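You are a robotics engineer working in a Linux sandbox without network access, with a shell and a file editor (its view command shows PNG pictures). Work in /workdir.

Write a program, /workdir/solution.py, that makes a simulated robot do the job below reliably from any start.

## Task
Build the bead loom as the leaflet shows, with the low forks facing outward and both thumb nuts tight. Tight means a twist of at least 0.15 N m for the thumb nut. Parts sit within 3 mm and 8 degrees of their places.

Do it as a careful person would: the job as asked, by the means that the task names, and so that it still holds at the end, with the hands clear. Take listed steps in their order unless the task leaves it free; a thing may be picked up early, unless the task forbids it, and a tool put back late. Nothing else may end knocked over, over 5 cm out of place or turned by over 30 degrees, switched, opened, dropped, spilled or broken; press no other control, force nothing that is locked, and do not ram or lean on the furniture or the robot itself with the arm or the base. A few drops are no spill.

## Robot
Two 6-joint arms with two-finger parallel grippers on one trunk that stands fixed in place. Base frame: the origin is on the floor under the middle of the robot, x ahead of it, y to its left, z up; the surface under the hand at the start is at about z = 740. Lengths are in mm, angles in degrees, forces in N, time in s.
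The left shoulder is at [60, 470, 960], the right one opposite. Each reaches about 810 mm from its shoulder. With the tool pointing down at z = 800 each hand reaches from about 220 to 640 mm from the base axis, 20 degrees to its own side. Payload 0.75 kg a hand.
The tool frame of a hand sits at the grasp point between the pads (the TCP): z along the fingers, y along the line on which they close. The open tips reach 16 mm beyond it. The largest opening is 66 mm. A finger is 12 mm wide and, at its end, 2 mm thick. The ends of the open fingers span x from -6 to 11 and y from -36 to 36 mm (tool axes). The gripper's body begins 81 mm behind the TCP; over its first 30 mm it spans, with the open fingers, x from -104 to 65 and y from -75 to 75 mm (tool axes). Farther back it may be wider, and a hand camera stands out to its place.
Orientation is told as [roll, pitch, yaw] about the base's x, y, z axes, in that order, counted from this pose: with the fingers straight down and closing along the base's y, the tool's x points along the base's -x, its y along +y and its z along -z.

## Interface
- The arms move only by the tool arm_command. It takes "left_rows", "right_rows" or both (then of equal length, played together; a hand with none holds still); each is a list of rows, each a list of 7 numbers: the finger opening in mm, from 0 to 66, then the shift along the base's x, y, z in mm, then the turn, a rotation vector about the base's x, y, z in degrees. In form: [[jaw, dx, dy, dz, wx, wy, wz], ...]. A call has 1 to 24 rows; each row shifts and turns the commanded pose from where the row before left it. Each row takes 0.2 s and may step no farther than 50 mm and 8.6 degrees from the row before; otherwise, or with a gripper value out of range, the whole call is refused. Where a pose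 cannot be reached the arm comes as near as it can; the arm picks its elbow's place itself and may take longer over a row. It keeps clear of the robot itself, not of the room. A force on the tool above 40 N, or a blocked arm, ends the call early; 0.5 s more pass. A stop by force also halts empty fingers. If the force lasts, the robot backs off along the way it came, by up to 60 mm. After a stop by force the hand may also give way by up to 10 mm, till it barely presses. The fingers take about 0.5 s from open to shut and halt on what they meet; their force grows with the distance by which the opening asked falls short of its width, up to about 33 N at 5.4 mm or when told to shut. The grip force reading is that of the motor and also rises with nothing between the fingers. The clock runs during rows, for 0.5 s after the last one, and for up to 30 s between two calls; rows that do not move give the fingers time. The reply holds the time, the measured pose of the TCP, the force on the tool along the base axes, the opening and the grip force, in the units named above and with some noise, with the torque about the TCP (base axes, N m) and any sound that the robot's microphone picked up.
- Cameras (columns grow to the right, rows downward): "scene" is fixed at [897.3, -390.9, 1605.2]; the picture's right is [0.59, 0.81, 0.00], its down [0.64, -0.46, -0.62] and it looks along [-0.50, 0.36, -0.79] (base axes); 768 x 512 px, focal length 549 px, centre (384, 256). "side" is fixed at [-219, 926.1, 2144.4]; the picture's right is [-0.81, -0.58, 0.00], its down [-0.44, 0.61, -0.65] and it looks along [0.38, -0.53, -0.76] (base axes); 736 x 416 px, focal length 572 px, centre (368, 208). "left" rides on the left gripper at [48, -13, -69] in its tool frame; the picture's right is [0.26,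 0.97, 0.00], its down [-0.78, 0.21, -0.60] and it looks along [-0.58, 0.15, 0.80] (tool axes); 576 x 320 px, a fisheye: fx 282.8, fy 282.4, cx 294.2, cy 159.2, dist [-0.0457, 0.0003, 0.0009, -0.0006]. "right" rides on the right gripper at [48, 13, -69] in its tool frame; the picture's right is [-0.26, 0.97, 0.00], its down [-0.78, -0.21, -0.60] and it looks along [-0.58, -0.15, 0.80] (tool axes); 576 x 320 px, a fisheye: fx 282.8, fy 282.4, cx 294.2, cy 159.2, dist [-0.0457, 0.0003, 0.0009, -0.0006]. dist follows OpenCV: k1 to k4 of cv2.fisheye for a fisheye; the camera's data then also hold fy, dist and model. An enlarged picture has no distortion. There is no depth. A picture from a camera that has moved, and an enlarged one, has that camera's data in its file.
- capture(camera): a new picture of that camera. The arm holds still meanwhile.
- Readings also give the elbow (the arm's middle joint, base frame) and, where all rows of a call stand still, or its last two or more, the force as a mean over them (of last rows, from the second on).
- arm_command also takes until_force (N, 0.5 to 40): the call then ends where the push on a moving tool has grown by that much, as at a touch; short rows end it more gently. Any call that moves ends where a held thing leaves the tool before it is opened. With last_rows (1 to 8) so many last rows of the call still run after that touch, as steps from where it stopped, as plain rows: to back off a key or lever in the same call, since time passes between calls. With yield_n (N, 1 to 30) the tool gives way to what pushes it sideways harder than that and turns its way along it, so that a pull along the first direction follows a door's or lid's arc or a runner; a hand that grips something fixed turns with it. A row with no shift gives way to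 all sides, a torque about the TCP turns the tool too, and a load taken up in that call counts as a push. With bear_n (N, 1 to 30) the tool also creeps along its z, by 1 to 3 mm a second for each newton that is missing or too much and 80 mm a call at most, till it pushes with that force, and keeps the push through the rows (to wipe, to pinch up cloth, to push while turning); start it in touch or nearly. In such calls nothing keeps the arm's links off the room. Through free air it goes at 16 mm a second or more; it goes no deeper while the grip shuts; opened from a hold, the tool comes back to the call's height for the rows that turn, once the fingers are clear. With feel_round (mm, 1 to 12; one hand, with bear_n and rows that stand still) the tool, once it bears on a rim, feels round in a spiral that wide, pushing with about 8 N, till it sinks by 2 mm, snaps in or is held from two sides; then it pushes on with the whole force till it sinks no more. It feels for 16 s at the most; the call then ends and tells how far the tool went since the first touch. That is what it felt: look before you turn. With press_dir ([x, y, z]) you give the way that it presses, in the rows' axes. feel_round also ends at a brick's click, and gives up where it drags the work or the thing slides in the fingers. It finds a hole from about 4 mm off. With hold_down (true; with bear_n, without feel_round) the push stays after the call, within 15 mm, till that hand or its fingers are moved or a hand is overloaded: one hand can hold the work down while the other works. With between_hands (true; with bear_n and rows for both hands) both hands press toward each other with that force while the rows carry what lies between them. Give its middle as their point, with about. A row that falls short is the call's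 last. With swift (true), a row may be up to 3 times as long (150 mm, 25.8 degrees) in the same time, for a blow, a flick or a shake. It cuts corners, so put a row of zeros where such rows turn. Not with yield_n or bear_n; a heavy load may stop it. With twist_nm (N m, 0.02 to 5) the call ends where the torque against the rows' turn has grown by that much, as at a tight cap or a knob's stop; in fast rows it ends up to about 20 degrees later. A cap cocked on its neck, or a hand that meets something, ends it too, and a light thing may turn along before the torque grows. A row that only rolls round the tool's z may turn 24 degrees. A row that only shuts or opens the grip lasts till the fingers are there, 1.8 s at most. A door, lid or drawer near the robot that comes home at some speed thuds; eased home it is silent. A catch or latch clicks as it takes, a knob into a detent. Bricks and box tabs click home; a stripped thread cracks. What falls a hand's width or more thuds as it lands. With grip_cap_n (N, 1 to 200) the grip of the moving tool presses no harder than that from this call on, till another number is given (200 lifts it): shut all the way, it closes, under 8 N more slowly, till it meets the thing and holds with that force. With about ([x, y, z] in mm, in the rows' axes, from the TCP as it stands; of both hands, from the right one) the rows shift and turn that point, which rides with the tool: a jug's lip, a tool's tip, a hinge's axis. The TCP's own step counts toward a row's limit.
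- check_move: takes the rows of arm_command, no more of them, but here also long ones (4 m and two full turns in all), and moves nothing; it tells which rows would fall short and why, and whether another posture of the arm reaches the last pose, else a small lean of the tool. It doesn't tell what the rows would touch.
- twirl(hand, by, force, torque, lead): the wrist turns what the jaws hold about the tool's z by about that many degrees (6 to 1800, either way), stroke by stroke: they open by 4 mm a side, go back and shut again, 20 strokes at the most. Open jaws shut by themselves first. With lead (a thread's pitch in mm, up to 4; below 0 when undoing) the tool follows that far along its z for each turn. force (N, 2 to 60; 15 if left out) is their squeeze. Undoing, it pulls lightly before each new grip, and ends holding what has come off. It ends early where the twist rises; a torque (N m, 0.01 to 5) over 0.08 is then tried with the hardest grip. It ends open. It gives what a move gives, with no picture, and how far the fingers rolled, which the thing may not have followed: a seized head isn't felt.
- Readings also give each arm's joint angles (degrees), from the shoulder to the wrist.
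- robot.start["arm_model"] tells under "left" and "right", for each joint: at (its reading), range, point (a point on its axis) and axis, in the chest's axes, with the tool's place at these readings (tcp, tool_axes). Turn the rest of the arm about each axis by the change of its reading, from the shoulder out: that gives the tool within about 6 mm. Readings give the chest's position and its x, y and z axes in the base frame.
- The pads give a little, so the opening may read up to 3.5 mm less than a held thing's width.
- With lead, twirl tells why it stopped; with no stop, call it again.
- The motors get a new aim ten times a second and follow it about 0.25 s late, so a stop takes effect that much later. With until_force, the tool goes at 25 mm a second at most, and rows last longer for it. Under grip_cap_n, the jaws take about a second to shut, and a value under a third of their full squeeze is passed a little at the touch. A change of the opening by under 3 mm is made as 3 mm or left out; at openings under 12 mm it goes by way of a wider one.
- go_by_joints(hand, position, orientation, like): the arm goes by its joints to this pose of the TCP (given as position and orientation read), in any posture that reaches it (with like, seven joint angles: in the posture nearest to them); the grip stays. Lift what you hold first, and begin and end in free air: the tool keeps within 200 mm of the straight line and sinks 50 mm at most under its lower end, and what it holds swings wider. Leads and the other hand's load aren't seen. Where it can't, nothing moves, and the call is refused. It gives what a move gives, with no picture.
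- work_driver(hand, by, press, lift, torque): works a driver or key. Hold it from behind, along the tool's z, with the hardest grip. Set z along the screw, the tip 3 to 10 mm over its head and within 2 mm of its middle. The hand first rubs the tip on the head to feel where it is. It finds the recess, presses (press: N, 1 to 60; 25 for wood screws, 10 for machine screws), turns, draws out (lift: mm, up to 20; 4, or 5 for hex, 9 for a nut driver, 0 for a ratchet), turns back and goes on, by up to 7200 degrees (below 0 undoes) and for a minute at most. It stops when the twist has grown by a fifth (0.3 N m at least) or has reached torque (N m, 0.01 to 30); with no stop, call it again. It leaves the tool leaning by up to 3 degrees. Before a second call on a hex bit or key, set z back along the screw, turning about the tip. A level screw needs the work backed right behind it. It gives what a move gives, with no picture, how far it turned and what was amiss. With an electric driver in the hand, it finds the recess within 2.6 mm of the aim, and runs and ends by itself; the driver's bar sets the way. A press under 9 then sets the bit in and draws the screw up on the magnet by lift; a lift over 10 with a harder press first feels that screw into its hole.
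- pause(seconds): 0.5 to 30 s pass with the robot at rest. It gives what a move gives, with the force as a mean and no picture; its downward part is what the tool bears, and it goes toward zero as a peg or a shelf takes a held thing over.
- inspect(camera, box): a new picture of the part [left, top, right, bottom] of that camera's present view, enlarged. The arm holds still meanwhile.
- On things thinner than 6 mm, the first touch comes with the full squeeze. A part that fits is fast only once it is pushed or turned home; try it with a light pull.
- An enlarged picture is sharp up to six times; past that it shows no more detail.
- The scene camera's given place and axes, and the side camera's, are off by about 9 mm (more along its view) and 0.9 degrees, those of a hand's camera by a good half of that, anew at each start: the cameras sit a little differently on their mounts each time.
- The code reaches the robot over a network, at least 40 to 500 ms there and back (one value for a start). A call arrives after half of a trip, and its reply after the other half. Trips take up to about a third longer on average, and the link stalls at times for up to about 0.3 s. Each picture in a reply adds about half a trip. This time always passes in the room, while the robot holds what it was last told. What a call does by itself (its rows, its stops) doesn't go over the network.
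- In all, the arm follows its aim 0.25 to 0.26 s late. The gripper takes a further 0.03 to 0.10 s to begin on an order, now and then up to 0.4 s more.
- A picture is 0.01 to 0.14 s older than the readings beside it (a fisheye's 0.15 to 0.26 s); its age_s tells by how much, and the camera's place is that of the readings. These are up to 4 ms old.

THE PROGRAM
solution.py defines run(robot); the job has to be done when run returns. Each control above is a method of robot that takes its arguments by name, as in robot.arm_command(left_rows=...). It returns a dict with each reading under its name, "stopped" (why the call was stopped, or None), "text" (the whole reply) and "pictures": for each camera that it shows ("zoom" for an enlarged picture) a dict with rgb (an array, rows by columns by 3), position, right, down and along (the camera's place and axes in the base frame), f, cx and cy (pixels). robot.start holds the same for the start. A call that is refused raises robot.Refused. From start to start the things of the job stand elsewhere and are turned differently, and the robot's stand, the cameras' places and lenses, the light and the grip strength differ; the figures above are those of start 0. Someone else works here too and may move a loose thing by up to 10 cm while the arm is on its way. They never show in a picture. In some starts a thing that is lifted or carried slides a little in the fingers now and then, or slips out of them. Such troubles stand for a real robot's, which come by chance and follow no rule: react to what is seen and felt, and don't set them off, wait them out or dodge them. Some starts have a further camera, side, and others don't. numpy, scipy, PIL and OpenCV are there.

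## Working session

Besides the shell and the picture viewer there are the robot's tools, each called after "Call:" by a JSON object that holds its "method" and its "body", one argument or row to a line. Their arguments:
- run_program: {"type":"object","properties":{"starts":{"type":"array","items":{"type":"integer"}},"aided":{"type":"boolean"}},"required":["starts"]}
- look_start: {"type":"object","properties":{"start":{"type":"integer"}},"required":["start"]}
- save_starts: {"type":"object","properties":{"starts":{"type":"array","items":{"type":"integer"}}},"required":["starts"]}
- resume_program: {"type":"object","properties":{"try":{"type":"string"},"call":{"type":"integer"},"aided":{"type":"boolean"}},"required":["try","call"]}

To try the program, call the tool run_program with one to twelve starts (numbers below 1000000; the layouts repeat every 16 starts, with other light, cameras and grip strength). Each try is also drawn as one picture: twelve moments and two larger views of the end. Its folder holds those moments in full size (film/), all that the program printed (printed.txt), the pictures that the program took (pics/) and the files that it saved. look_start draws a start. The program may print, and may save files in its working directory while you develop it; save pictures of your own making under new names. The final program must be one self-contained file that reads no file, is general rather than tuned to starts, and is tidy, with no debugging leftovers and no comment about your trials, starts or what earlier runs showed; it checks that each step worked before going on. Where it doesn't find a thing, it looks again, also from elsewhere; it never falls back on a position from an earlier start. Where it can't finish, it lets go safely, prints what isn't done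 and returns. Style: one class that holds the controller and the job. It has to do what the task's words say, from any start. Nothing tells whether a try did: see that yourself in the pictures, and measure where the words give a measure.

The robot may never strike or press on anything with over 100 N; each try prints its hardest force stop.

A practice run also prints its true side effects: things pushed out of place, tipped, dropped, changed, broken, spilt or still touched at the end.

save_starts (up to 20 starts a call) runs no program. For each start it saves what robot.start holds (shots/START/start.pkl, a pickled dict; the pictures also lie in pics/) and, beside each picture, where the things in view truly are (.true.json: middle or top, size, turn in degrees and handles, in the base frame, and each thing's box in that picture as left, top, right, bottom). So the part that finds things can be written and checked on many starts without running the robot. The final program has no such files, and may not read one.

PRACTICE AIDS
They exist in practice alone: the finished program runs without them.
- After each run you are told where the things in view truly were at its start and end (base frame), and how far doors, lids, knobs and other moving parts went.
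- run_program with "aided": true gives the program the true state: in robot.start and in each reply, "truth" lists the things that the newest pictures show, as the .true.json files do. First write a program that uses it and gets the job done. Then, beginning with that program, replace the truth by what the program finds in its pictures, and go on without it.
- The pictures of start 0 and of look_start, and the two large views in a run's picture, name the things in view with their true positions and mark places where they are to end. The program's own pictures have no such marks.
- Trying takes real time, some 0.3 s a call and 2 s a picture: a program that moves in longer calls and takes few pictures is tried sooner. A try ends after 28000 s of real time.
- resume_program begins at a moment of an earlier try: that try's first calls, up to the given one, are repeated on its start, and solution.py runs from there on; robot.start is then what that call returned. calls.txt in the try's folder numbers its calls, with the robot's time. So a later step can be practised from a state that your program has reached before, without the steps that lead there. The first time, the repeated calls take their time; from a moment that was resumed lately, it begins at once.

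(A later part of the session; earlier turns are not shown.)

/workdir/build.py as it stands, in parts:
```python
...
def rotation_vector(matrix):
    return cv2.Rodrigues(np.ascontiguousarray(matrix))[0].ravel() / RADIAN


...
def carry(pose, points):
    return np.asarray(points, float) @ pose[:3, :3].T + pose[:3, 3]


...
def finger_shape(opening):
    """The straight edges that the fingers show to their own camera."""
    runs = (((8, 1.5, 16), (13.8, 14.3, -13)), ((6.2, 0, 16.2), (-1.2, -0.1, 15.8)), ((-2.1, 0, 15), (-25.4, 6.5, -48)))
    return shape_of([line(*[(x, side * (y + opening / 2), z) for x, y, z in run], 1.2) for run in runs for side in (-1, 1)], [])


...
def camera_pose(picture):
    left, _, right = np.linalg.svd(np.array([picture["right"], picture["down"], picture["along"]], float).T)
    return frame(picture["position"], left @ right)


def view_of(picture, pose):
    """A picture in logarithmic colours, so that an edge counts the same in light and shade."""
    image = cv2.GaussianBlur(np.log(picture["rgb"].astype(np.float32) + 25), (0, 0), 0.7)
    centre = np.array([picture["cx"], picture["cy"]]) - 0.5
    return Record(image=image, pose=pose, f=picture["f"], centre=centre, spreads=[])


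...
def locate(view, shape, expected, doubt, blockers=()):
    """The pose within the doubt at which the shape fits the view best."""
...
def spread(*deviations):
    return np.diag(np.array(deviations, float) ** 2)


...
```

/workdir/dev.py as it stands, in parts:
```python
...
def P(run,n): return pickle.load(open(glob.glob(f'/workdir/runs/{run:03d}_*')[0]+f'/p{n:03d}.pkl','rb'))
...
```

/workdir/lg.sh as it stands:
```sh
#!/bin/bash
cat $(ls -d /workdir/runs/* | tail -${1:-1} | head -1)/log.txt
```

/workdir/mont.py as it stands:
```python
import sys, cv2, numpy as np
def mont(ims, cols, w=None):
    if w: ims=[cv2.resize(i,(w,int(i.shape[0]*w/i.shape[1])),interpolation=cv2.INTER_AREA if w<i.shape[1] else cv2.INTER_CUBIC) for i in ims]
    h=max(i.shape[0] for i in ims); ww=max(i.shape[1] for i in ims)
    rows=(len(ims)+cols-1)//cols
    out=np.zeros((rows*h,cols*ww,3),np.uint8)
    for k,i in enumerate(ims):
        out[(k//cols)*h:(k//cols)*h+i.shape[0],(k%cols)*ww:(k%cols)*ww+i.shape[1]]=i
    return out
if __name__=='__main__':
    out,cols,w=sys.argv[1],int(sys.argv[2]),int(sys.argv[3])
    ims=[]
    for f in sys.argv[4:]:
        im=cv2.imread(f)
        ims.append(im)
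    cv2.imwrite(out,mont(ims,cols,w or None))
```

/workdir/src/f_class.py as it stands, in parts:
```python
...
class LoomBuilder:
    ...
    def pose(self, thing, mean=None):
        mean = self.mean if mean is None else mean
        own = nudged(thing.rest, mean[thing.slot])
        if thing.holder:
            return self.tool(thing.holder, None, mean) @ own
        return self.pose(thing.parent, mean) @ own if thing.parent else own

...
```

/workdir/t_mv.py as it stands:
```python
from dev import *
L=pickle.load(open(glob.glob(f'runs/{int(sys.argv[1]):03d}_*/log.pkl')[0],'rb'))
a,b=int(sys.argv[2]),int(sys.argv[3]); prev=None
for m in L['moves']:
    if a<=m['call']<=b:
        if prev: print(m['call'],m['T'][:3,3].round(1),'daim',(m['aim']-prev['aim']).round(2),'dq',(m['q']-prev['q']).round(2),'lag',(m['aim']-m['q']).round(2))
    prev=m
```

```bash
cd /workdir; ./lg.sh | cut -c1-200 | sed -n '11,400p' | head -150
```

```text
[29] PULL right [-122.   80.   18.] [465.   56.3  70.9] -> [368.9 -30.5  73.5]
[32]   fit11 pic11 base score 0.83 n 230 sur 1.1 [ 0.2 -1.1  0.2 -0.1 -0.  -0. ]
[39]   settle 11 [ 0.64 11.26] rot [ 0.  -0.4 -0.1] 5 calls
[44]   lower [ 0.82 -1.75] F [1.4 2.  2.1] 5 calls
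[50]   fit12 pic12 base score 0.92 n 42 sur 0.5 [ 4.4  2.5 -0.1  0.   0.  -0.3]
[56]   fit13 pic13 base score 0.94 n 48 sur 0.9 [ 6.   4.7  0.1 -0.  -0.1 -0.8]
[58]   fit14 pic14 base score 0.94 n 51 sur 1.0 [ 6.3  5.4  0.  -0.  -0.1 -0.8]
[63]   fit15 pic15 base score 0.83 n 220 sur 0.6 [-0.6 -0.1 -0.2 -0.  -0.   0.2]
[63]   pulled [374.5 -25.1  72.9]
[63] MOVE red spool [ 307. -426.  740.] right lean 9 w 33 cost 0.4 to seat [ -2. -62.  20.]
[66]   fit16 pic16 red spool score 0.76 n 100 sur 1.0 [ 1.1 -1.5  1.2 -0.  -0.1 -0. ]
[71]   settle 0 [1.06 0.63] rot [-0.4  0.1  0.9] 4 calls
[77]   fit17 pic17 base score 0.88 n 204 sur 2.0 [ 0.1 -1.4 -0.5  0.1 -0.2 -0.3]
[77]   fit18 pic17 red spool(held) score 0.72 n 142 sur 0.8 [-0.7 -0.1 -0.5  0.4  1.  -0. ]
[79]   fit19 pic18 base score 0.84 n 212 sur 1.0 [-0.  -0.1  0.1  0.   0.   0.1]
[79]   fit20 pic18 red spool(held) score 0.68 n 140 sur 0.1 [-0.  0.  0.  0.  0. -0.]
[85]   settle 49.0 [ 0.52 48.46] rot [ 0.3  0.5 -0.7] 5 calls
[96]   lower [1.23 0.53] F [0.2 0.5 6. ] 11 calls
[101]   fit21 pic19 base score 0.89 n 204 sur 1.2 [-0.1 -0.  -0.2  0.1 -0.  -0.1]
[101]   fit22 pic19 red spool score 0.85 n 93 sur 1.1 [0.6 0.1 1.  0.9 1.2 0. ]
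[101]   misfit red spool [1.2 1.5]
[101] MOVE teal spool [276. 166. 740.] left lean 0 w 33 cost 3.0 to base [10. 75. 18.]
[105]   fit23 pic20 teal spool score 0.66 n 108 sur 1.7 [ 0.3  4.4 -0.3 -0.  -0.3 -0. ]
[112]   settle 0 [ 0.99 -0.98] rot [-0.5  0.   1.6] 6 calls
[118]   fit24 pic21 base score 0.89 n 194 sur 3.6 [ 3.   0.2 -1.2 -0.   0.4  0. ]
[118]   fit25 pic21 teal spool(held) score 0.69 n 153 sur 2.9 [ 1.4  1.2  0.6 -0.9  0.6  0. ]
[120]   fit26 pic22 base score 0.88 n 167 sur 1.1 [ 0.1  0.   0.3 -0.   0.1  0.1]
[120]   fit27 pic22 teal spool(held) score 0.68 n 157 sur 0.2 [ 0.   0.1  0.1 -0.1 -0.1 -0. ]
[125]   settle 2.0 [0.79 2.04] rot [0.4 0.4 0.5] 4 calls
[129]   lower [2.83 1.7 ] F [-4.9  9.8  9.9] 4 calls
[134]   fit28 pic23 base score 0.86 n 212 sur 1.4 [ 0.3  0.  -0.3 -0.1  0.1  0. ]
[134]   fit29 pic23 teal spool score 0.73 n 121 sur 2.9 [ 2.6 -2.4  2.2 -0.7 -1.4  0. ]
[134] MOVE teal spool [309.   3. 760.] right lean 0 w 33 cost 0.0 to seat [-68. -62.  20.]
[138]   fit30 pic24 base score 0.87 n 193 sur 0.8 [ 0.5 -0.2 -0.  -0.  -0.   0. ]
[138]   fit31 pic24 teal spool score 0.81 n 107 sur 3.1 [ 0.2 -0.4 -0.3  1.1 -0.2 -0.2]
[144]   settle 0 [0.41 0.61] rot [-0.1 -0.4  0.3] 5 calls
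[150]   fit32 pic25 base score 0.85 n 142 sur 1.1 [ 0.3 -0.2 -0.3 -0.2 -0.1 -0. ]
[150]   fit33 pic25 teal spool(held) score 0.78 n 151 sur 0.8 [-0.3  0.2 -0.   0.3  1.  -0. ]
[152]   fit34 pic26 base score 0.88 n 87 sur 0.9 [-0.1  0.1  0.3 -0.   0.  -0. ]
[152]   fit35 pic26 teal spool(held) score 0.76 n 152 sur 0.2 [ 0.  -0.   0.  -0.1 -0.1 -0. ]
[158]   settle 49.0 [ 0.53 48.23] rot [-0.4 -0.7 -0.2] 5 calls
[168]   lower [ 0.18 -0.13] F [1.3 1.  8.6] 10 calls
[173]   fit36 pic27 base score 0.85 n 104 sur 0.5 [-0.1  0.  -0.   0.   0.1 -0. ]
[173]   fit37 pic27 teal spool score 0.85 n 115 sur 1.3 [ 0.7  0.8  0.7  1.  -1.8  0. ]
[173]   misfit teal spool [1.3 2.1]
[173] MOVE thumb nut [ 303. -209.  740.] right lean 0 w 24 cost 1.1 to seat [ -2. -62.  56.]
[176]   fit38 pic28 thumb nut score 0.91 n 64 sur 0.3 [ 0.4 -0.5 -0.1 -0.  -0.   0. ]
[182]   settle 0 [ 1.2  -0.44] rot [-0.1 -0.5  0. ] 5 calls
[188]   fit39 pic29 base score 0.89 n 214 sur 1.5 [-0.6  0.   0.1  0.1 -0.1  0. ]
[188]   fit40 pic29 thumb nut(held) score 0.78 n 74 sur 0.7 [ 0.2 -0.  -0.4  1.3 -0.1  0. ]
[190]   fit41 pic30 base score 0.90 n 216 sur 1.7 [ 0.4  0.1  0.1  0.1 -0.1 -0.1]
[190]   fit42 pic30 thumb nut(held) score 0.82 n 74 sur 0.2 [-0.1  0.   0.   0.1  0.3 -0. ]
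[195]   settle 7.3 [0.38 7.07] rot [-0.  -0.2 -0.1] 4 calls
[199]   lower [0.76 0.28] F [-3.3 -5.1  5.8] 4 calls
[200]   stroke 90.0 True q6 -35 M 0.05 w 23.0 off [ 1.1  0.4 18.4] z 61.6
[201]   stroke 90.0 True q6 54 M 0.05 w 23.0 off [ 1.7 -0.1 17.8] z 61.6
[202]   stroke 90.0 True q6 144 M 0.09 w 23.0 off [ 1.2 -0.4 17.2] z 61.6
[205]   fit43 pic31 base score 0.91 n 170 sur 0.5 [-0.4  0.1  0.1  0.   0.   0. ]
[205]   fit44 pic31 thumb nut score 0.86 n 81 sur 1.8 [ 0.6 -0.1 -0.5  0.4  0.5  0. ]
[209]   stroke 270.0 True q6 134 M 0.09 w 22.4 off [ 4.9  0.7 19.3] z 60.3
[214]   stroke 270.0 True q6 133 M 0.13 w 22.4 off [ 4.3  0.8 18.8] z 59.6
[217]   fit45 pic32 base score 0.92 n 175 sur 1.4 [-0.5 -0.7  0.  -0.  -0.1 -0.3]
[217]   fit46 pic32 thumb nut score 0.88 n 80 sur 0.8 [ 0.2 -0.1  0.3 -0.2 -0.   0. ]
[221]   stroke 270.0 True q6 134 M 0.1 w 22.4 off [ 3.   0.8 18.4] z 59.1
[230]   stroke 270.0 True q6 134 M 0.16 w 22.4 off [ 2.9  0.7 16.8] z 58.3
[233]   fit47 pic33 base score 0.90 n 171 sur 1.7 [-0.5 -0.4 -0.3 -0.1 -0.1 -0.2]
[233]   fit48 pic33 thumb nut score 0.89 n 83 sur 0.5 [ 0.1  0.1 -0.2 -0.  -0.1  0. ]
[243]   stroke 270.0 True q6 134 M 0.09 w 22.4 off [ 2.9  0.1 15.9] z 57.5
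[256]   stroke 270.0 True q6 133 M 0.08 w 22.4 off [ 1.3  0.1 23.3] z 56.7
[259]   fit49 pic34 base score 0.91 n 172 sur 0.3 [ 0.1  0.   0.1 -0.  -0.  -0. ]
[259]   fit50 pic34 thumb nut score 0.91 n 81 sur 0.7 [0.2 0.  0.2 0.  0.1 0. ]
[267]   stroke 270.0 True q6 133 M 0.17 w 22.4 off [ 2.5  0.5 16.3] z 56.2
[274]   !! arm_command stopped in row 3 (right hand): the torque grew by the amount asked; the commanded pose is now the measured one ['stopped in row 3 (right hand): the torque grew by the amount ask
[274]   stroke 270.0 False q6 -124 M -0.24 w 22.7 off [ 2.1 -0.  17.4] z 55.7
[275]   stroke 4 True q6 -121 M 0.31 w 22.7 off [ 2.2 -0.  17.5] z 55.7
[276]   stroke 4 True q6 -117 M 0.35 w 22.7 off [ 2.5  0.2 17.6] z 55.7
[277]   stroke 4 True q6 -113 M 0.32 w 23.0 off [ 2.3  0.3 17.6] z 55.7
[278]   stroke 4 True q6 -109 M 0.34 w 23.2 off [ 2.9  0.2 17.6] z 55.7
[283]   fit51 pic35 base score 0.90 n 221 sur 1.1 [-0.   0.6  0.   0.1 -0.   0. ]
[283]   fit52 pic35 thumb nut score 0.87 n 65 sur 0.7 [-0.1  0.1  0.1  0.1  0.1  0. ]
[283]   misfit thumb nut [0.7 0.8]
[283] MOVE thumb nut [300. 396. 740.] left lean 0 w 24 cost 4.3 to base [10. 75. 18.]
[287]   fit53 pic36 thumb nut score 0.78 n 62 sur 1.0 [-1.7  2.5  0.2  0.  -0.   0. ]
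[299]   !! arm_command stopped in row 2 (left hand): the force on the tool passed its limit at 43 N (the readings are from after the stop); the commanded pose is now the measured one ['stops so far: 1
[299]   settle 0 [0.63 1.55] rot [-0.4  0.1  2.5] 11 calls
[299] Traceback (most recent call last):
  File "/workdir/devrun.py", line 81, in guarded
    try: f()
         ~^^
  File "solution.py", line 6, in job
    d.from_truth(); calibrate(d); d.bring_base_near(); d.assemble()
                                                       ~~~~~~~~~~^^
  File "/workdir/build.py", line 1563, in assemble
    self.carry_out(self.next_move(self.candidates(seat), seat))
    ~~~~~~~~~~~~~~^^^^^^^^^^^^^^^^^^^^^^^^^^^^^^^^^^^^^^^^^^^^^
  File "/workdir/devrun.py", line 47, in carry_out
    checkpoint(s); s.pr('MOVE',m.thing.name,s.pose(m.thing)[:3,3].round(),m.arm.name,'lean',m.grip.lean,'w',m.grip.width,'cost',round(m.cost,1),'to','seat' if m.seat else 'base' if m.parent else 'tabl
                                                                                                                                                                                                        
  File "/workdir/build.py", line 1358, in carry_out
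    self.take(move)
    ~~~~~~~~~^^^^^^
  File "/workdir/build.py", line 1281, in take
    self.settle(arm, goal, np.array([0, 0, 10.0]), 0, 1.3)
    ~~~~~~~~~~~^^^^^^^^^^^^^^^^^^^^^^^^^^^^^^^^^^^^^^^^^^^
  File "/workdir/devrun.py", line 40, in settle
    try: super().settle(arm,goal,point,height,tol)
         ~~~~~~~~~~~~~~^^^^^^^^^^^^^^^^^^^^^^^^^^^
  File "/workdir/build.py", line 1054, in settle
    self.sink(arm, goal, point, np.clip(left - 0.5, 0, max(2.0, 0.45 * left)))
    ~~~~~~~~~^^^^^^^^^^^^^^^^^^^^^^^^^^^^^^^^^^^^^^^^^^^^^^^^^^^^^^^^^^^^^^^^^
  File "/workdir/build.py", line 1033, in sink
    raise Setback("the arm was stopped")
dev.Setback: the arm was stopped

[299] left zeros [-0.15 -1.39  2.09  1.58 -2.17  4.81] mount [ 0.07  0.86  2.76  0.18 -0.14  0.01] eye [-4.02  0.21  3.9   0.23  0.69  1.12]
[299] right zeros [-1.22 -0.36  0.32  4.83 -1.25 -3.09] mount [-2.4  -5.13 -2.18  0.2  -0.   -0.11] eye [ 4.06  4.17  0.34 -0.38 -0.46  0.45]
[299] base [374.  -27.1 739.9] [-0.  -0.  72.4]
[299] parts block [434.8 376.2 740. ] [   0.    0. -113.]
[299] bar cradle [ 515.8 -289.2  740. ] [  0.   0. -86.]
[299] teal spool [ 413.2 -109.9  760.5] [ 0.3 -2.1 42.4]
[299] red spool [433.1 -47.7 760.9] [  1.8  -1.4 177.3]
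[299] thumb nut [298.7 398.3 740. ] [  0.  -0. -93.]
[299] thumb nut [433.2 -47.9 795.8] [  1.   -0.5 177.4]
[299] bead cup [ 365. -366.  740.] [ 0.  0. 90.]
[299] upright [449.2 317.9 758. ] [   0.    0. -113.]
[299] upright [382.9 346.1 758. ] [   0.    0. -113.]
[299] upright [486.7 406.3 758. ] [   0.    0. -113.]
[299] upright [420.4 434.4 758. ] [   0.    0. -113.]
[299] warp roller [ 510.5 -214.4  761. ] [  0.   0. -86.]
[299] warp roller [ 517.5 -314.2  761. ] [  0.   0. -86.]
[299] spring bar [ 514.  -264.3  759. ] [  0.   0. -86.]
[299] spring bar [ 521.  -364.1  759. ] [  0.   0. -86.]
```

```bash
cd /workdir && R=runs/021_start1; python3 mont.py v/a.jpg 3 600 $R/fits/001.jpg $R/fits/002.jpg $R/fits/053.jpg $R/fits/003.jpg $R/fits/004.jpg $R/fits/029.jpg; python3 t_mv.py 21 287 299 | cut -c1-200; ./lg.sh | head -10 | cut -c1-200
```

```text
288 [299.4 398.2 777.4] daim [ -0.21  11.55   2.04   0.08 -11.47  -0.72] dq [ -0.18  10.54   1.99  -0.3  -11.22  -0.09] lag [ 0.06  0.12 -0.05 -0.2  -0.23  0.56]
289 [301.1 397.7 768.7] daim [ 0.    1.76  0.09 -0.01 -2.16  0.09] dq [ 0.01  1.97  0.01  0.   -2.38  0.03] lag [ 0.05 -0.09  0.02 -0.21 -0.01  0.61]
290 [301.1 397.7 764.4] daim [ 0.    0.94  0.01  0.04 -0.98  0.05] dq [-0.05  0.99 -0.01  0.17 -0.97 -0.2 ] lag [ 0.1  -0.13  0.05 -0.34 -0.02  0.87]
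291 [300.5 397.9 761.4] daim [ 0.    0.53 -0.    0.07 -0.53  0.02] dq [ 0.03  0.65  0.07 -0.05 -0.62  0.09] lag [ 0.07 -0.25 -0.02 -0.22  0.06  0.8 ]
292 [301.  397.8 760.6] daim [ 0.    0.41 -0.01  0.06 -0.52  0.02] dq [ 0.05  0.19 -0.03 -0.21 -0.27  0.25] lag [ 0.01 -0.03 -0.    0.05 -0.2   0.57]
293 [301.2 397.6 760.5] daim [ 0.    0.24 -0.    0.09 -0.27  0.01] dq [-0.15  0.02 -0.    0.53 -0.09  0.08] lag [ 0.16  0.19 -0.   -0.38 -0.38  0.51]
294 [301.2 397.6 760.5] daim [ 0.    0.22 -0.    0.06 -0.21  0.01] dq [-0.01 -0.04  0.07  0.02 -0.14 -0.03] lag [ 0.17  0.45 -0.08 -0.34 -0.45  0.55]
295 [301.3 397.7 760.5] daim [ 0.    0.23 -0.    0.07 -0.21  0.01] dq [-0.03  0.01 -0.01 -0.    0.01 -0.03] lag [ 0.2   0.67 -0.07 -0.28 -0.66  0.58]
296 [301.3 397.7 760.4] daim [ 0.    0.23 -0.    0.11 -0.2   0.01] dq [ 0.    0.02 -0.   -0.   -0.02  0.  ] lag [ 0.2   0.88 -0.07 -0.16 -0.84  0.59]
297 [301.5 398.  760.3] daim [ 0.    0.21 -0.    0.11 -0.18  0.01] dq [-0.1  -0.01  0.11  0.11 -0.29  1.1 ] lag [ 0.29  1.09 -0.19 -0.16 -0.72 -0.5 ]
298 [301.6 398.  760.3] daim [ 0.    0.17 -0.    0.23 -0.11  0.01] dq [-0.15  0.01 -0.01  0.47  0.03 -0.58] lag [ 0.44  1.25 -0.18 -0.4  -0.86  0.08]
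299 [301.6 397.9 760.6] daim [-0.58 -1.28  0.08  0.88  1.09 -0.14] dq [-0.13 -0.02 -0.09  0.47  0.23 -0.06] lag [0. 0. 0. 0. 0. 0.]
[4]   fit1 pic1  score 0.88 n 161 sur 1.8 [-3.6  1.6  3.9  0.  -0.4  0.8]
[6]   fit2 pic2  score 0.89 n 163 sur 7.2 [-0.1 -1.3  1.   0.1 -0.2  0.3]
[8]   fit3 pic3  score 0.97 n 152 sur 1.7 [ 3.4 -4.2  0.4 -0.2  0.2  0.7]
[10]   fit4 pic4  score 0.94 n 166 sur 1.2 [ 0.1 -0.2 -0.3 -0.   0.1  0. ]
[13]   fit5 pic5 base score 0.87 n 289 sur 2.5 [-1.3 -0.9 -9.3  3.4 -1.3 -5.4]
[16]   fit6 pic6 base score 0.83 n 199 sur 4.8 [-3.5  4.1 -1.2 -0.   0.1  0. ]
[19]   fit7 pic7 base score 0.85 n 267 sur 5.9 [-0.7 -4.3  0.1  0.2 -0.2  0.1]
[23]   fit8 pic8 base score 0.82 n 271 sur 2.3 [-0.3 -2.5 -8.6 -3.  -0.9  0.9]
[26]   fit9 pic9 base score 0.86 n 278 sur 1.8 [ 4.1 -0.7 -0.  -0.3 -1.  -0.6]
[29]   fit10 pic10 base score 0.86 n 266 sur 2.1 [ 0.5 -1.4  0.1 -0.3  0.2 -0.1]
```

View /workdir/v/a.jpg

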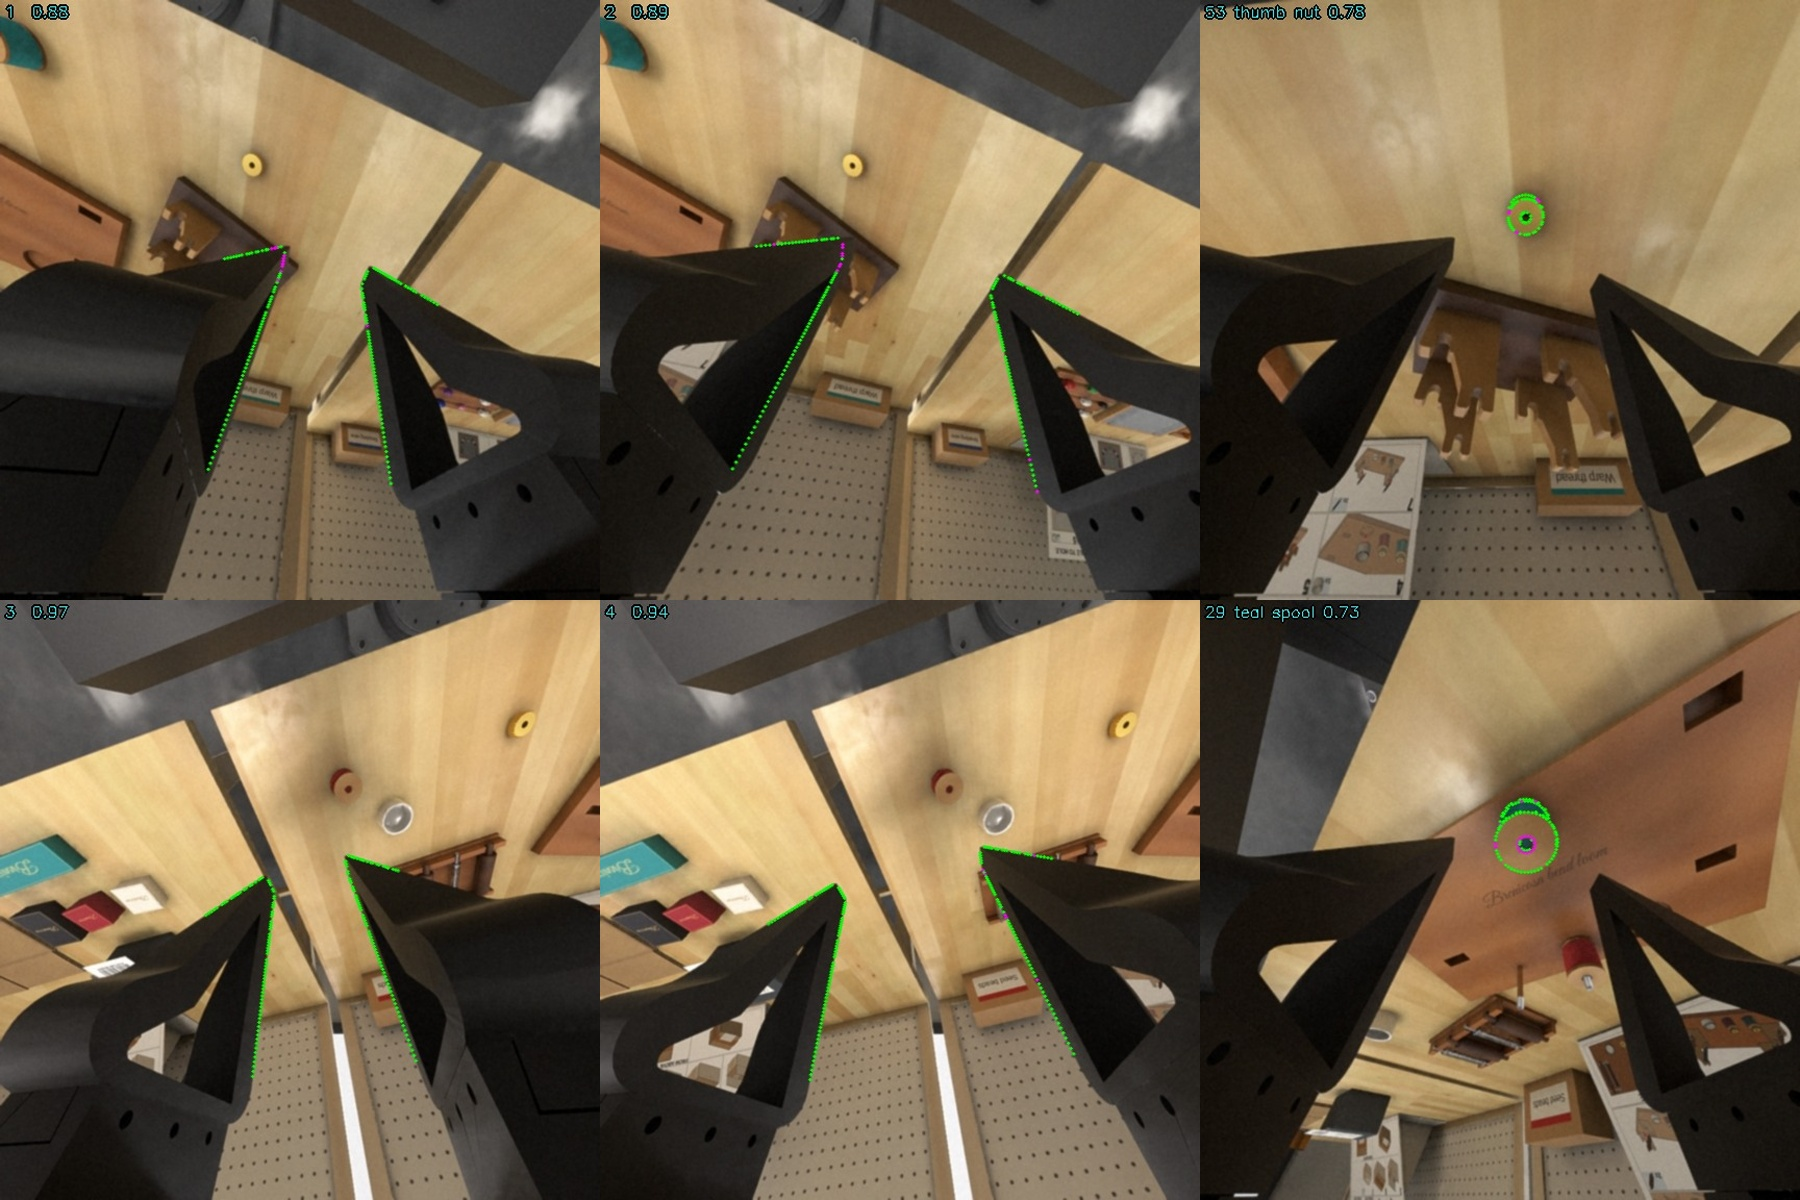

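```bash
cd /workdir && cat dev.py | head -60; cat > t_f4.py <<'EOF'
from dev import *
run=int(sys.argv[1]); D=glob.glob(f'runs/{run:03d}_*')[0]
ck=pickle.load(open(sorted(glob.glob(D+'/ck_*.pkl'))[0],'rb'))
seen=set()
for f in sorted(glob.glob(D+'/fits/*.pkl')):
    F=pickle.load(open(f,'rb')); n=F['n']
    if n in seen: continue
    seen.add(n); p=P(run,n); cam=camera_pose(p)
    j=json.load(open(glob.glob(D+f'/pics/{n:03d}_*.json')[0])) if 0 else None
    for arm in ck['arms']:
        if arm.lens is None: continue
        if (cam[1,3]>0)!=(arm.side<0) and 0: continue
        out=[]
        for clip in (0,1):
            v=view_of(p,arm.lens)
            if clip:
                dark=np.median(v.image[-110:,:130].mean(-1)); v.image=np.maximum(v.image,dark+0.35)
            fit=locate(v,finger_shape(36 if n in(1,3) else 66),np.eye(4),spread(5,5,7,.6,.6,.6))
            out.append((round(fit.score,2),carry(fit.pose,(3,0,16)).round(1),rotation_vector(fit.pose[:3,:3]).round(1)))
        if out[0][0]>.8 or out[1][0]>.8: print(n,arm.name,*out,round(math.exp(dark)-25))
EOF
python3 t_f4.py 21
```

```text
import sys,pickle,glob,json,time; sys.path.insert(0,'/workdir')
_src=''.join(open(_f).read() for _f in sorted(glob.glob('/workdir/src/*.py'))); exec(compile(_src,'/workdir/build.py','exec'))
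from mont import mont
np.set_printoptions(precision=2,suppress=True,linewidth=190)
def read_pose(r,h):
    a=r[h+'_orientation']; return frame(r[h+'_position'],about_z(a[2])@about_y(a[1])@about_x(a[0])@TOOL_DOWN)
def P(run,n): return pickle.load(open(glob.glob(f'/workdir/runs/{run:03d}_*')[0]+f'/p{n:03d}.pkl','rb'))
def bgr(view): return np.clip(np.exp(view.image)-25,0,255).astype('u1')[...,::-1].copy()
def draw(view,items,im=None,k=1,text=''):
    if im is None: im=cv2.resize(bgr(view),None,fx=k,fy=k,interpolation=cv2.INTER_CUBIC)
    for shape,pose,bl,*c in items:
        p,t=contours(view,shape,pose,bl)
        if not len(p): continue
        px,n=imaged(view,pose,p,t); o,m=edge_offsets(view,px,n,1.2)
        for u,mm in zip(px,m):
            cv2.circle(im,tuple(int(round(((x+.5)*k-.5)*16)) for x in u),int(16*1.0),c[0] if c else ((0,255,0) if mm>.4 else (255,0,255)),-1,cv2.LINE_AA,4)
    if text: cv2.putText(im,text,(4,16),0,.5,(0,0,0),3); cv2.putText(im,text,(4,16),0,.5,(255,255,0),1)
    return im
def rectify(view,pose,x0,x1,y0,y1,res,grid=10):
    xs=np.arange(x0,x1,res); ys=np.arange(y1,y0,-res); X,Y=np.meshgrid(xs,ys)
    im=sample(bgr(view),project(view,carry(pose,np.stack([X,Y,0*X],-1))))
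    if grid:
        o=im.copy()
        for x in range(int(np.ceil(x0/grid))*grid,int(x1)+1,grid):
            c=int(round((x-x0)/res)); cv2.line(o,(c,0),(c,len(ys)),(255,255,0)); cv2.putText(im,str(x),(c+2,12),0,.4,(255,0,0))
        for y in range(int(np.ceil(y0/grid))*grid,int(y1)+1,grid):
            c=int(round((y1-y)/res)); cv2.line(o,(0,c),(len(xs),c),(255,255,0)); cv2.putText(im,str(y),(2,c-2),0,.4,(255,0,0))
        im=cv2.addWeighted(im,.7,o,.3,0)
    return im
from scipy.optimize import least_squares
def fish_to_pin(p,f=230,size=576):
    u,v=np.meshgrid(np.arange(size)-size/2+.5,np.arange(size)-size/2+.5); r=np.hypot(u,v)/f; th=np.arctan(r); k=p['dist']
    td=th*(1+k[0]*th**2+k[1]*th**4+k[2]*th**6+k[3]*th**8); s=td/np.maximum(r,1e-9)/f
    im=cv2.remap(p['rgb'],(p['f']*u*s+p['cx']-.5).astype('f4'),(p['fy']*v*s+p['cy']-.5).astype('f4'),cv2.INTER_CUBIC,borderMode=cv2.BORDER_REPLICATE)
    return dict(p,rgb=im,f=f,cx=size/2,cy=size/2)
def param_fit(model,x0,sig,widths=(6,4,3,2,1.5,1.2,1.2),mask=None):
    """model(x)-> list of (view,points,tangents) with constant counts."""
    x=np.array(x0,float); sig=np.array(sig,float)
    for w in widths:
        tg=[]
        for i,(v,p,t) in enumerate(model(x)):
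            px,n=imaged(v,np.eye(4),p,t); o,m=edge_offsets(v,px,n,w); m=m*inside(v,px)
            if mask is not None: m=m*mask(i,x,v,p)
            tg.append((px+n*o[:,None],n,np.sqrt(m)/(.7*w)))
        def res(x): return np.concatenate([((project(v,p)-a)*n).sum(1)*m for (v,p,t),(a,n,m) in zip(model(x),tg)]+[(x-x0)/sig])
        s=least_squares(res,x,x_scale=sig,max_nfev=3); x=s.x
    r=s.fun[:-len(x)]; print('rms',np.sqrt((r**2).sum()/sum((m**2).sum() for a,n,m in tg)),'merit',np.mean(np.concatenate([m**2 for a,n,m in tg]))*(.7*w)**2)
    return x
def seg(a,b,n):
    a=np.array(a,float);b=np.array(b,float); return np.c_[a+np.outer((np.arange(n)+.5)/n,b-a),np.tile(unit(b-a),(n,1))]
def dots(view,p,t,k=1,text=''):
    im=cv2.resize(bgr(view),None,fx=k,fy=k,interpolation=cv2.INTER_CUBIC)
    px,n=imaged(view,np.eye(4),p,t); o,m=edge_offsets(view,px,n,1.2)
    for u,mm in zip(px,m):
        if abs(u).max()<2000: cv2.circle(im,tuple(int(round(((x+.5)*k-.5)*16)) for x in u),16,((0,255,0) if mm>.4 else (255,0,255)),-1,cv2.LINE_AA,4)
    if text: cv2.putText(im,text,(4,16),0,.5,(255,255,0),1)
    return imTraceback (most recent call last):
  File "/workdir/t_f4.py", line 8, in <module>
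    seen.add(n); p=P(run,n); cam=camera_pose(p)
                   ~^^^^^^^
  File "/workdir/dev.py", line 7, in P
    def P(run,n): return pickle.load(open(glob.glob(f'/workdir/runs/{run:03d}_*')[0]+f'/p{n:03d}.pkl','rb'))
                                     ~~~~^^^^^^^^^^^^^^^^^^^^^^^^^^^^^^^^^^^^^^^^^^^^^^^^^^^^^^^^^^^^^^^^^^
FileNotFoundError: [Errno 2] No such file or directory: '/workdir/runs/021_start1/p001.pkl'
```

```bash
cd /workdir && ls runs/021_start1/pics | head -8; ls runs/021_start1/pics | wc -l; cat runs/021_start1/pics/001*.json; cat lib.py | head -30
```

```text
000_left.json
000_left.png
000_right.json
000_right.png
000_scene.json
000_scene.png
000_side.json
000_side.png
80
import numpy as np, time, os, pickle
from scipy.spatial.transform import Rotation as Rot
R0=np.diag([-1.,1,-1])
def rv(w): return Rot.from_rotvec(w,degrees=True).as_matrix()
def lg(R): return Rot.from_matrix(R).as_rotvec(degrees=True)
def Rz(a): return rv([0,0,a])
def pose(r,h): return np.array(r[h+'_position']), Rot.from_euler('xyz',r[h+'_orientation'],degrees=True).as_matrix()@R0
IDX=[0,1,3,4,5,6]
class Kin:
    def __init__(s,st,h):
        m=st['arm_model'][h]
        s.q0=np.array(m['at'])[IDX]; s.pt=np.array(m['point'])[IDX]+[0,0,960]; s.ax=np.array(m['axis'])[IDX]; s.ax/=np.linalg.norm(s.ax,axis=1)[:,None]
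        s.p0=np.array(m['tcp'])+[0,0,960]; s.R0=Rot.from_matrix(np.array(m['tool_axes']).T).as_matrix()
    def fk(s,q,jac=False):
        R=np.eye(3); t=np.zeros(3); A=[];P=[]
        for a,p,d in zip(s.ax,s.pt,q-s.q0):
            A.append(R@a); P.append(R@p+t)
            Ri=rv(a*d); t=R@(p-Ri@p)+t; R=R@Ri
        p=R@s.p0+t
        if jac:
            A=np.array(A);P=np.array(P)
            return p,R@s.R0,np.vstack([np.cross(A,p-P).T*np.pi/180,A.T])
        return p,R@s.R0
    def ik(s,p,R,q):
        q=np.array(q,float)
        for i in range(50):
            pp,RR,J=s.fk(q,True)
            e=np.r_[p-pp,lg(R@RR.T)]
            dq=np.linalg.lstsq(J,e,rcond=None)[0]
            q+=dq*min(1,15/max(1e-9,abs(dq).max()))cat: 'runs/021_start1/pics/001*.json': No such file or directory
```

```bash
cd /workdir && ls runs/021_start1/pics | sed -n 9,16p; cat >> dev.py <<'EOF'

def PN(run,n):
    D=glob.glob(f'/workdir/runs/{run:03d}_*')[0]; f=sorted(g for g in glob.glob(D+'/pics/*.png') if not g.split('/')[-1].startswith('000'))[n-1]
    for g in sorted(glob.glob(D+'/fits/*.pkl')):
        F=pickle.load(open(g,'rb'))
        if F['n']==n: return dict(F['pic'],rgb=cv2.imread(f)[...,::-1].copy())
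EOF
sed -i 's/p=P(run,n)/p=PN(run,n)/' t_f4.py; python3 t_f4.py 21
```

```text
005_zoom.json
005_zoom.png
007_zoom.json
007_zoom.png
010_zoom.json
010_zoom.png
012_zoom.json
012_zoom.png
1 left (0.89, array([ 6.3,  1.6, 12.4]), array([-0. , -0.4, -0.8])) (0.88, array([ 5.9,  2.1, 13.7]), array([-0. , -0.5, -0.5])) 20
2 left (0.89, array([ 4.6,  3.4, 17.3]), array([ 0.3, -0.4,  0.2])) (0.87, array([ 4.6,  3.4, 17.5]), array([ 0.4, -0.4,  0.3])) 26
3 right (0.96, array([-0.5, -4.3, 15.9]), array([ 0.2,  0.3, -0.7])) (0.96, array([-0.6, -4.3, 16.2]), array([ 0.1,  0.2, -0.7])) 27
4 right (0.94, array([-0.5, -4.4, 16.1]), array([ 0.2,  0.3, -0.6])) (0.94, array([-0.6, -4.4, 16.3]), array([ 0.2,  0.3, -0.7])) 28
5 left (0.93, array([ 4.6,  3.3, 17.4]), array([ 0.4, -0.4,  0.2])) (0.06, array([ 5. ,  4.2, 18.7]), array([-0., -0.,  0.])) 108
6 left (0.92, array([ 4.5,  3.3, 17.6]), array([ 0.3, -0.6,  0.1])) (0.92, array([ 4.4,  3.3, 17.9]), array([ 0.3, -0.5,  0.2])) 23
7 left (0.92, array([ 4.6,  3.3, 17.2]), array([ 0.4, -0.4,  0.2])) (0.77, array([ 4.4,  3.4, 18.4]), array([ 0.3, -0.4,  0.1])) 48
8 right (0.84, array([-0.5, -4.4, 16.3]), array([ 0.2,  0.3, -0.5])) (0.82, array([-0.6, -4.4, 16.5]), array([ 0.2,  0.3, -0.5])) 23
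9 right (0.95, array([-0.5, -4.4, 16. ]), array([ 0.1,  0.3, -0.6])) (0.94, array([-0.6, -4.4, 16.2]), array([ 0.1,  0.4, -0.6])) 16
10 right (0.91, array([-0.5, -4.4, 16.1]), array([ 0.2,  0.4, -0.6])) (0.89, array([-0.6, -4.4, 16.3]), array([ 0.2,  0.4, -0.6])) 19
11 right (0.99, array([-0.6, -4.3, 16.1]), array([ 0.2,  0.3, -0.5])) (0.98, array([-0.6, -4.3, 16.3]), array([ 0.2,  0.3, -0.5])) 17
15 right (0.99, array([-0.6, -4.3, 16.1]), array([ 0.2,  0.2, -0.5])) (0.98, array([-0.6, -4.3, 16.3]), array([ 0.2,  0.3, -0.6])) 15
16 right (0.93, array([-0.6, -4.4, 16.1]), array([ 0.2,  0.3, -0.6])) (0.92, array([-0.6, -4.4, 16.2]), array([ 0.2,  0.3, -0.6])) 18
19 right (0.96, array([-0.6, -4.4, 16.3]), array([ 0.1,  0.3, -0.6])) (0.93, array([-0.7, -4.4, 16.5]), array([ 0.2,  0.4, -0.6])) 18
20 left (0.98, array([ 4.6,  3.3, 17.2]), array([ 0.3, -0.5,  0.1])) (0.98, array([ 4.5,  3.3, 17.6]), array([ 0.3, -0.5,  0.1])) 22
23 left (0.97, array([ 4.6,  3.3, 17.3]), array([ 0.2, -0.5,  0.1])) (0.96, array([ 4.4,  3.3, 17.8]), array([ 0.2, -0.5,  0. ])) 22
24 right (0.96, array([-0.6, -4.4, 16.3]), array([ 0.2,  0.3, -0.6])) (0.95, array([-0.7, -4.4, 16.4]), array([ 0.2,  0.3, -0.5])) 17
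27 right (0.95, array([-0.6, -4.5, 16.1]), array([ 0.2,  0.3, -0.6])) (0.94, array([-0.5, -4.4, 16.2]), array([ 0.2,  0.4, -0.6])) 14
28 right (0.96, array([-0.5, -4.4, 16.1]), array([ 0.2,  0.3, -0.6])) (0.95, array([-0.6, -4.4, 16.2]), array([ 0.2,  0.3, -0.6])) 16
35 right (0.91, array([-0.5, -4.4, 16.1]), array([ 0.1,  0.3, -0.7])) (0.79, array([-0.6, -4.4, 16.4]), array([ 0.1,  0.4, -0.6])) 21
36 left (0.96, array([ 4.5,  3.3, 17.4]), array([ 0.2, -0.6,  0.1])) (0.92, array([ 4.4,  3.3, 17.8]), array([ 0.3, -0.6,  0.1])) 20
```

```bash
cd /workdir && cat > t_mv.py <<'EOF'
from dev import *
L=pickle.load(open(glob.glob(f'runs/{int(sys.argv[1]):03d}_*/log.pkl')[0],'rb'))
a,b=int(sys.argv[2]),int(sys.argv[3]); prev=None
for m in L['moves']:
    if a<=m['call']<=b:
        if prev: print(m['call'],m['T'][:3,3].round(1),*(('daim',(m['aim']-prev['aim']).round(2),'dq',(m['q']-prev['q']).round(2)) if len(sys.argv)>4 else ()),'lag',(m['aim']-m['q']).round(2),m['F'],m['w'])
    prev=m
EOF
python3 t_mv.py 21 287 299; python3 t_mv.py 21 84 97;python3 t_mv.py 21 122 131; python3 t_mv.py 21 40 60; python3 t_mv.py 21 232 257
```

```text
288 [299.4 398.2 777.4] lag [ 0.06  0.12 -0.05 -0.2  -0.23  0.56] [1.3, -0.7, 3.3] 40.0
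289 [301.1 397.7 768.7] lag [ 0.05 -0.09  0.02 -0.21 -0.01  0.61] [2.2, 0.6, 3.4] 40.0
290 [301.1 397.7 764.4] lag [ 0.1  -0.13  0.05 -0.34 -0.02  0.87] [2.0, 0.0, 2.9] 40.0
291 [300.5 397.9 761.4] lag [ 0.07 -0.25 -0.02 -0.22  0.06  0.8 ] [1.2, 1.0, 3.6] 40.0
292 [301.  397.8 760.6] lag [ 0.01 -0.03 -0.    0.05 -0.2   0.57] [-0.4, 1.1, 8.8] 40.0
293 [301.2 397.6 760.5] lag [ 0.16  0.19 -0.   -0.38 -0.38  0.51] [-1.0, 0.4, 14.7] 40.2
294 [301.2 397.6 760.5] lag [ 0.17  0.45 -0.08 -0.34 -0.45  0.55] [-2.4, 0.5, 18.7] 40.2
295 [301.3 397.7 760.5] lag [ 0.2   0.67 -0.07 -0.28 -0.66  0.58] [-4.2, 2.2, 23.2] 40.2
296 [301.3 397.7 760.4] lag [ 0.2   0.88 -0.07 -0.16 -0.84  0.59] [-5.0, 2.0, 27.9] 40.2
297 [301.5 398.  760.3] lag [ 0.29  1.09 -0.19 -0.16 -0.72 -0.5 ] [-5.8, 1.8, 30.5] 40.0
298 [301.6 398.  760.3] lag [ 0.44  1.25 -0.18 -0.4  -0.86  0.08] [-9.0, 2.7, 35.4] 40.2
299 [301.6 397.9 760.6] lag [0. 0. 0. 0. 0. 0.] [-1.6, 0.2, 4.3] 39.7
84 [428.4 -45.5 838.2] lag [-0.16 -0.35  0.3  -0.03 -0.85  0.82] [2.1, 2.1, 2.7] 32.9
85 [427.7 -46.2 836. ] lag [-0.15 -0.22 -0.15 -0.09 -0.49  0.9 ] [1.7, 2.9, 3.1] 32.9
86 [427.9 -46.  834.6] lag [-0.14 -0.2   0.05 -0.14 -0.75  0.96] [0.5, 0.7, 3.1] 32.9
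87 [428.1 -45.7 832.7] lag [-0.13 -0.16  0.09 -0.21 -0.77  1.01] [0.9, 1.6, 3.2] 32.9
88 [428.3 -45.7 830. ] lag [-0.12 -0.22  0.17 -0.22 -0.79  1.02] [1.2, 1.9, 2.7] 32.9
89 [428.3 -45.6 827.6] lag [-0.13 -0.24  0.22 -0.22 -0.82  1.02] [0.7, 1.4, 3.7] 32.9
90 [428.6 -45.2 819.5] lag [-0.12 -0.32  0.33 -0.27 -0.79  0.96] [1.7, 2.2, 3.6] 32.9
91 [428.5 -46.  811.5] lag [-0.06 -0.21  0.15 -0.35 -0.74  1.04] [1.2, 1.7, 2.9] 32.9
92 [428.7 -46.1 803.2] lag [-0.06 -0.33  0.31 -0.3  -0.87  1.03] [1.4, 2.9, 3.2] 32.9
93 [428.7 -46.1 794.7] lag [-0.11 -0.37  0.27 -0.18 -0.78  0.81] [1.2, 1.2, 2.9] 32.9
94 [428.9 -46.1 790.5] lag [-0.07 -0.34  0.2  -0.24 -0.65  0.86] [1.6, 2.5, 3.6] 32.9
95 [429.  -46.1 788.4] lag [-0.07 -0.3   0.22 -0.25 -0.68  0.97] [1.6, 3.2, 2.7] 32.9
96 [429.3 -46.3 788. ] lag [-0.03 -0.11  0.27 -0.28 -0.91  1.07] [0.2, 0.5, 6.0] 32.9
97 [428.2 -47.7 782.9] lag [-0.07 -0.61  0.22 -0.13 -0.94  0.77] [1.1, 2.2, 1.2] 47.8
122 [306.5   3.2 791.9] lag [-0.28 -0.54 -1.01  0.09 -0.2   0.31] [-5.9, 9.0, 2.4] 32.1
123 [306.8   1.4 789. ] lag [-0.22 -0.72 -0.69 -0.04 -0.04  0.21] [-1.9, 2.9, 1.3] 32.1
124 [307.1   1.1 788.9] lag [-0.2  -0.55 -0.63  0.07  0.12  0.23] [-0.5, 0.6, 1.7] 32.1
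125 [306.    3.2 786. ] lag [-0.18 -0.66 -0.61  0.13 -0.11  0.3 ] [-5.8, 10.4, 2.6] 32.1
126 [306.    3.2 785.9] lag [-0.18 -0.43 -0.57  0.23 -0.43  0.21] [-3.3, 7.1, 4.0] 32.1
127 [306.7   2.1 786. ] lag [-0.05 -0.16 -0.55 -0.03 -0.36  0.18] [-3.8, 9.6, 7.0] 32.1
128 [306.9   1.2 785.8] lag [-0.08  0.02 -0.43  0.05 -0.31  0.16] [-3.6, 6.9, 8.2] 32.1
129 [307.1   0.7 785.7] lag [-0.08  0.3  -0.46  0.1  -0.08  0.17] [-4.9, 9.8, 9.9] 32.1
130 [306.9   1.5 780.4] lag [-0.06 -0.28 -0.43  0.12  0.17  0.17] [0.8, -1.6, 5.3] 47.0
131 [305.8   4.1 780.9] lag [-0.02 -2.21 -0.73  0.06 -0.18  0.26] [-1.3, 1.8, -3.7] 47.0
40 [351.5 -30.4 772.6] lag [ 0.13  0.07 -0.42  0.09 -0.14  0.31] [1.7, 2.9, 2.6] 0.0
41 [351.  -30.6 770.8] lag [ 0.11  0.31 -0.75  0.05  0.04  0.32] [1.3, 1.0, 2.2] 0.0
42 [350.9 -30.9 768.1] lag [ 0.11  0.36 -0.9   0.05  0.14  0.33] [1.0, 1.5, 3.2] 0.0
43 [350.5 -31.1 765.1] lag [ 0.11  0.3  -0.88 -0.02  0.06  0.36] [-0.6, -0.7, 3.1] 0.0
44 [351.2 -30.6 763.2] lag [ 0.12  0.37 -0.88  0.01  0.21  0.36] [1.4, 2.0, 2.1] 0.0
45 [346.3 -38.8 761.2] lag [ 0.44 -0.31  0.06 -0.13  0.63  0.58] [10.7, 14.0, 0.3] 0.0
46 [337.  -50.2 761.4] lag [ 0.7  -0.56  0.22 -0.13  0.4   0.54] [9.9, 12.8, -0.8] 0.0
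47 [326.4 -61.5 761.7] lag [ 0.85 -0.62  0.07  0.08  0.35  0.53] [10.2, 12.0, -2.2] 0.0
48 [316.1 -71.1 762.4] lag [ 1.09 -0.75  0.19 -0.11  0.21  0.61] [9.4, 11.7, -4.0] 0.0
49 [309.9 -75.1 762.7] lag [ 1.1  -0.69 -0.05 -0.13  0.39  0.56] [9.5, 11.0, -3.8] 0.0
51 [300.1 -83.2 764.3] lag [ 1.18 -0.86  0.55 -0.32 -0.11  0.7 ] [9.9, 10.0, -2.7] 0.0
52 [289.7 -92.3 765.2] lag [ 0.92 -0.55  0.43  0.18  0.07  0.41] [9.2, 11.5, -2.3] 0.0
53 [ 280.9 -100.3  765.7] lag [ 0.89 -0.51  0.88  0.21 -0.18  0.12] [10.2, 10.8, -1.4] 0.0
54 [ 271.8 -109.5  765.7] lag [ 0.9  -0.16  0.68  0.06  0.26  0.41] [8.6, 12.1, 0.2] 0.0
55 [ 267.2 -115.   765.8] lag [ 1.01  0.06  0.76 -0.03  0.16  0.27] [9.7, 11.2, 1.4] 0.0
57 [ 260.2 -121.3  765.8] lag [ 0.92  0.13  1.15  0.23 -0.15  0.14] [9.3, 11.3, 2.3] 0.0
59 [ 259.8 -121.4  765.7] lag [ 0.07  0.83 -0.38 -0.17 -0.13  0.26] [-1.4, -1.4, 6.0] 0.0
60 [ 259.3 -121.6  772.1] lag [ 0.14 -1.1  -0.43 -0.01 -0.7   0.89] [2.7, 3.4, -4.7] 0.0
232 [429.6 -49.3 812.9] lag [ 0.25 -0.98 -0.11 -0.14 -0.8   0.65] [-6.0, -6.9, 0.0] 40.5
234 [430.7 -48.  820.9] lag [ 0.3  -0.59 -0.93 -0.22 -0.38  0.96] [-9.5, -12.4, -0.6] 40.5
235 [431.4 -47.  820.9] lag [ 0.26 -0.78 -0.16 -0.12 -0.95  0.97] [-10.7, -13.6, 1.4] 40.5
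236 [432.3 -46.  820.8] lag [ 0.27 -0.63 -0.06 -0.11 -0.64  0.96] [0.1, -2.2, 1.8] 40.5
237 [430.7 -47.7 818.2] lag [ 0.25 -0.69 -0.07 -0.06 -0.9   1.  ] [-8.8, -10.6, 0.1] 40.5
238 [429.7 -48.2 815.3] lag [ 0.18 -1.    0.31  0.02 -1.52  0.96] [-10.7, -13.5, 0.5] 40.5
239 [431.5 -46.1 814.2] lag [ 0.17 -0.81 -0.22 -0.01 -0.37  0.51] [-1.2, -0.6, 0.6] 40.5
240 [431.  -47.1 814.6] lag [ 0.17 -0.99  0.18  0.01 -0.82  0.47] [-5.5, -6.7, 0.7] 40.5
241 [430.5 -47.5 814.8] lag [ 0.18 -0.98  0.19 -0.04 -1.02  0.8 ] [0.2, -0.4, 3.0] 22.4
243 [433.6 -49.9 813.5] lag [ 0.13 -1.3   0.49  0.22 -1.17  1.25] [7.1, 8.3, 4.3] 22.4
244 [432.3 -51.3 808.7] lag [ 0.09 -1.26 -0.54  0.3  -0.41  1.  ] [-3.5, -4.6, -1.4] 40.5
245 [430.9 -47.6 810.5] lag [ 0.24 -1.28 -0.05 -0.11 -0.43  0.51] [4.2, 5.4, -0.8] 40.5
246 [431.9 -45.8 820.5] lag [ 0.13 -2.33 -0.24  0.15 -0.93  0.6 ] [-1.8, -2.7, -3.1] 40.5
247 [433.2 -44.3 822.1] lag [ 0.16 -2.03 -0.1   0.06 -0.39  0.73] [12.6, 16.6, -2.9] 40.5
248 [431.7 -44.7 821.5] lag [ 0.11 -1.97  0.05 -0.07 -0.33  0.97] [12.1, 14.4, -2.2] 40.5
249 [429.8 -47.4 820.7] lag [ 0.14 -1.82 -0.05 -0.22 -0.78  0.98] [1.9, 1.4, -1.9] 40.5
250 [430.  -47.1 821. ] lag [ 0.14 -1.63  0.02 -0.36 -1.    0.99] [-2.6, -3.1, -1.9] 40.5
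251 [433.1 -46.2 821.3] lag [ 0.11 -1.51  0.25  0.08 -0.67  1.02] [6.8, 8.4, -0.4] 40.5
252 [431.7 -47.8 821.5] lag [ 0.13 -1.43  0.5   0.2  -1.23  1.15] [-3.1, -5.6, 0.3] 40.5
253 [432.2 -46.4 821.4] lag [ 0.13 -1.26  0.56  0.22 -0.99  1.16] [-0.2, -0.7, 1.0] 40.5
254 [432.3 -46.9 821.4] lag [ 0.19 -1.25  0.54  0.15 -1.05  1.14] [-2.4, -3.5, 1.3] 22.4
256 [433.4 -48.  820.1] lag [-0.03 -1.34  0.39  0.21 -0.88  1.86] [2.9, 3.1, 2.5] 22.4
257 [433.6 -47.1 819.7] lag [-0.03 -1.3   0.26  0.09 -0.5   1.26] [4.5, 4.3, -1.0] 40.5
```

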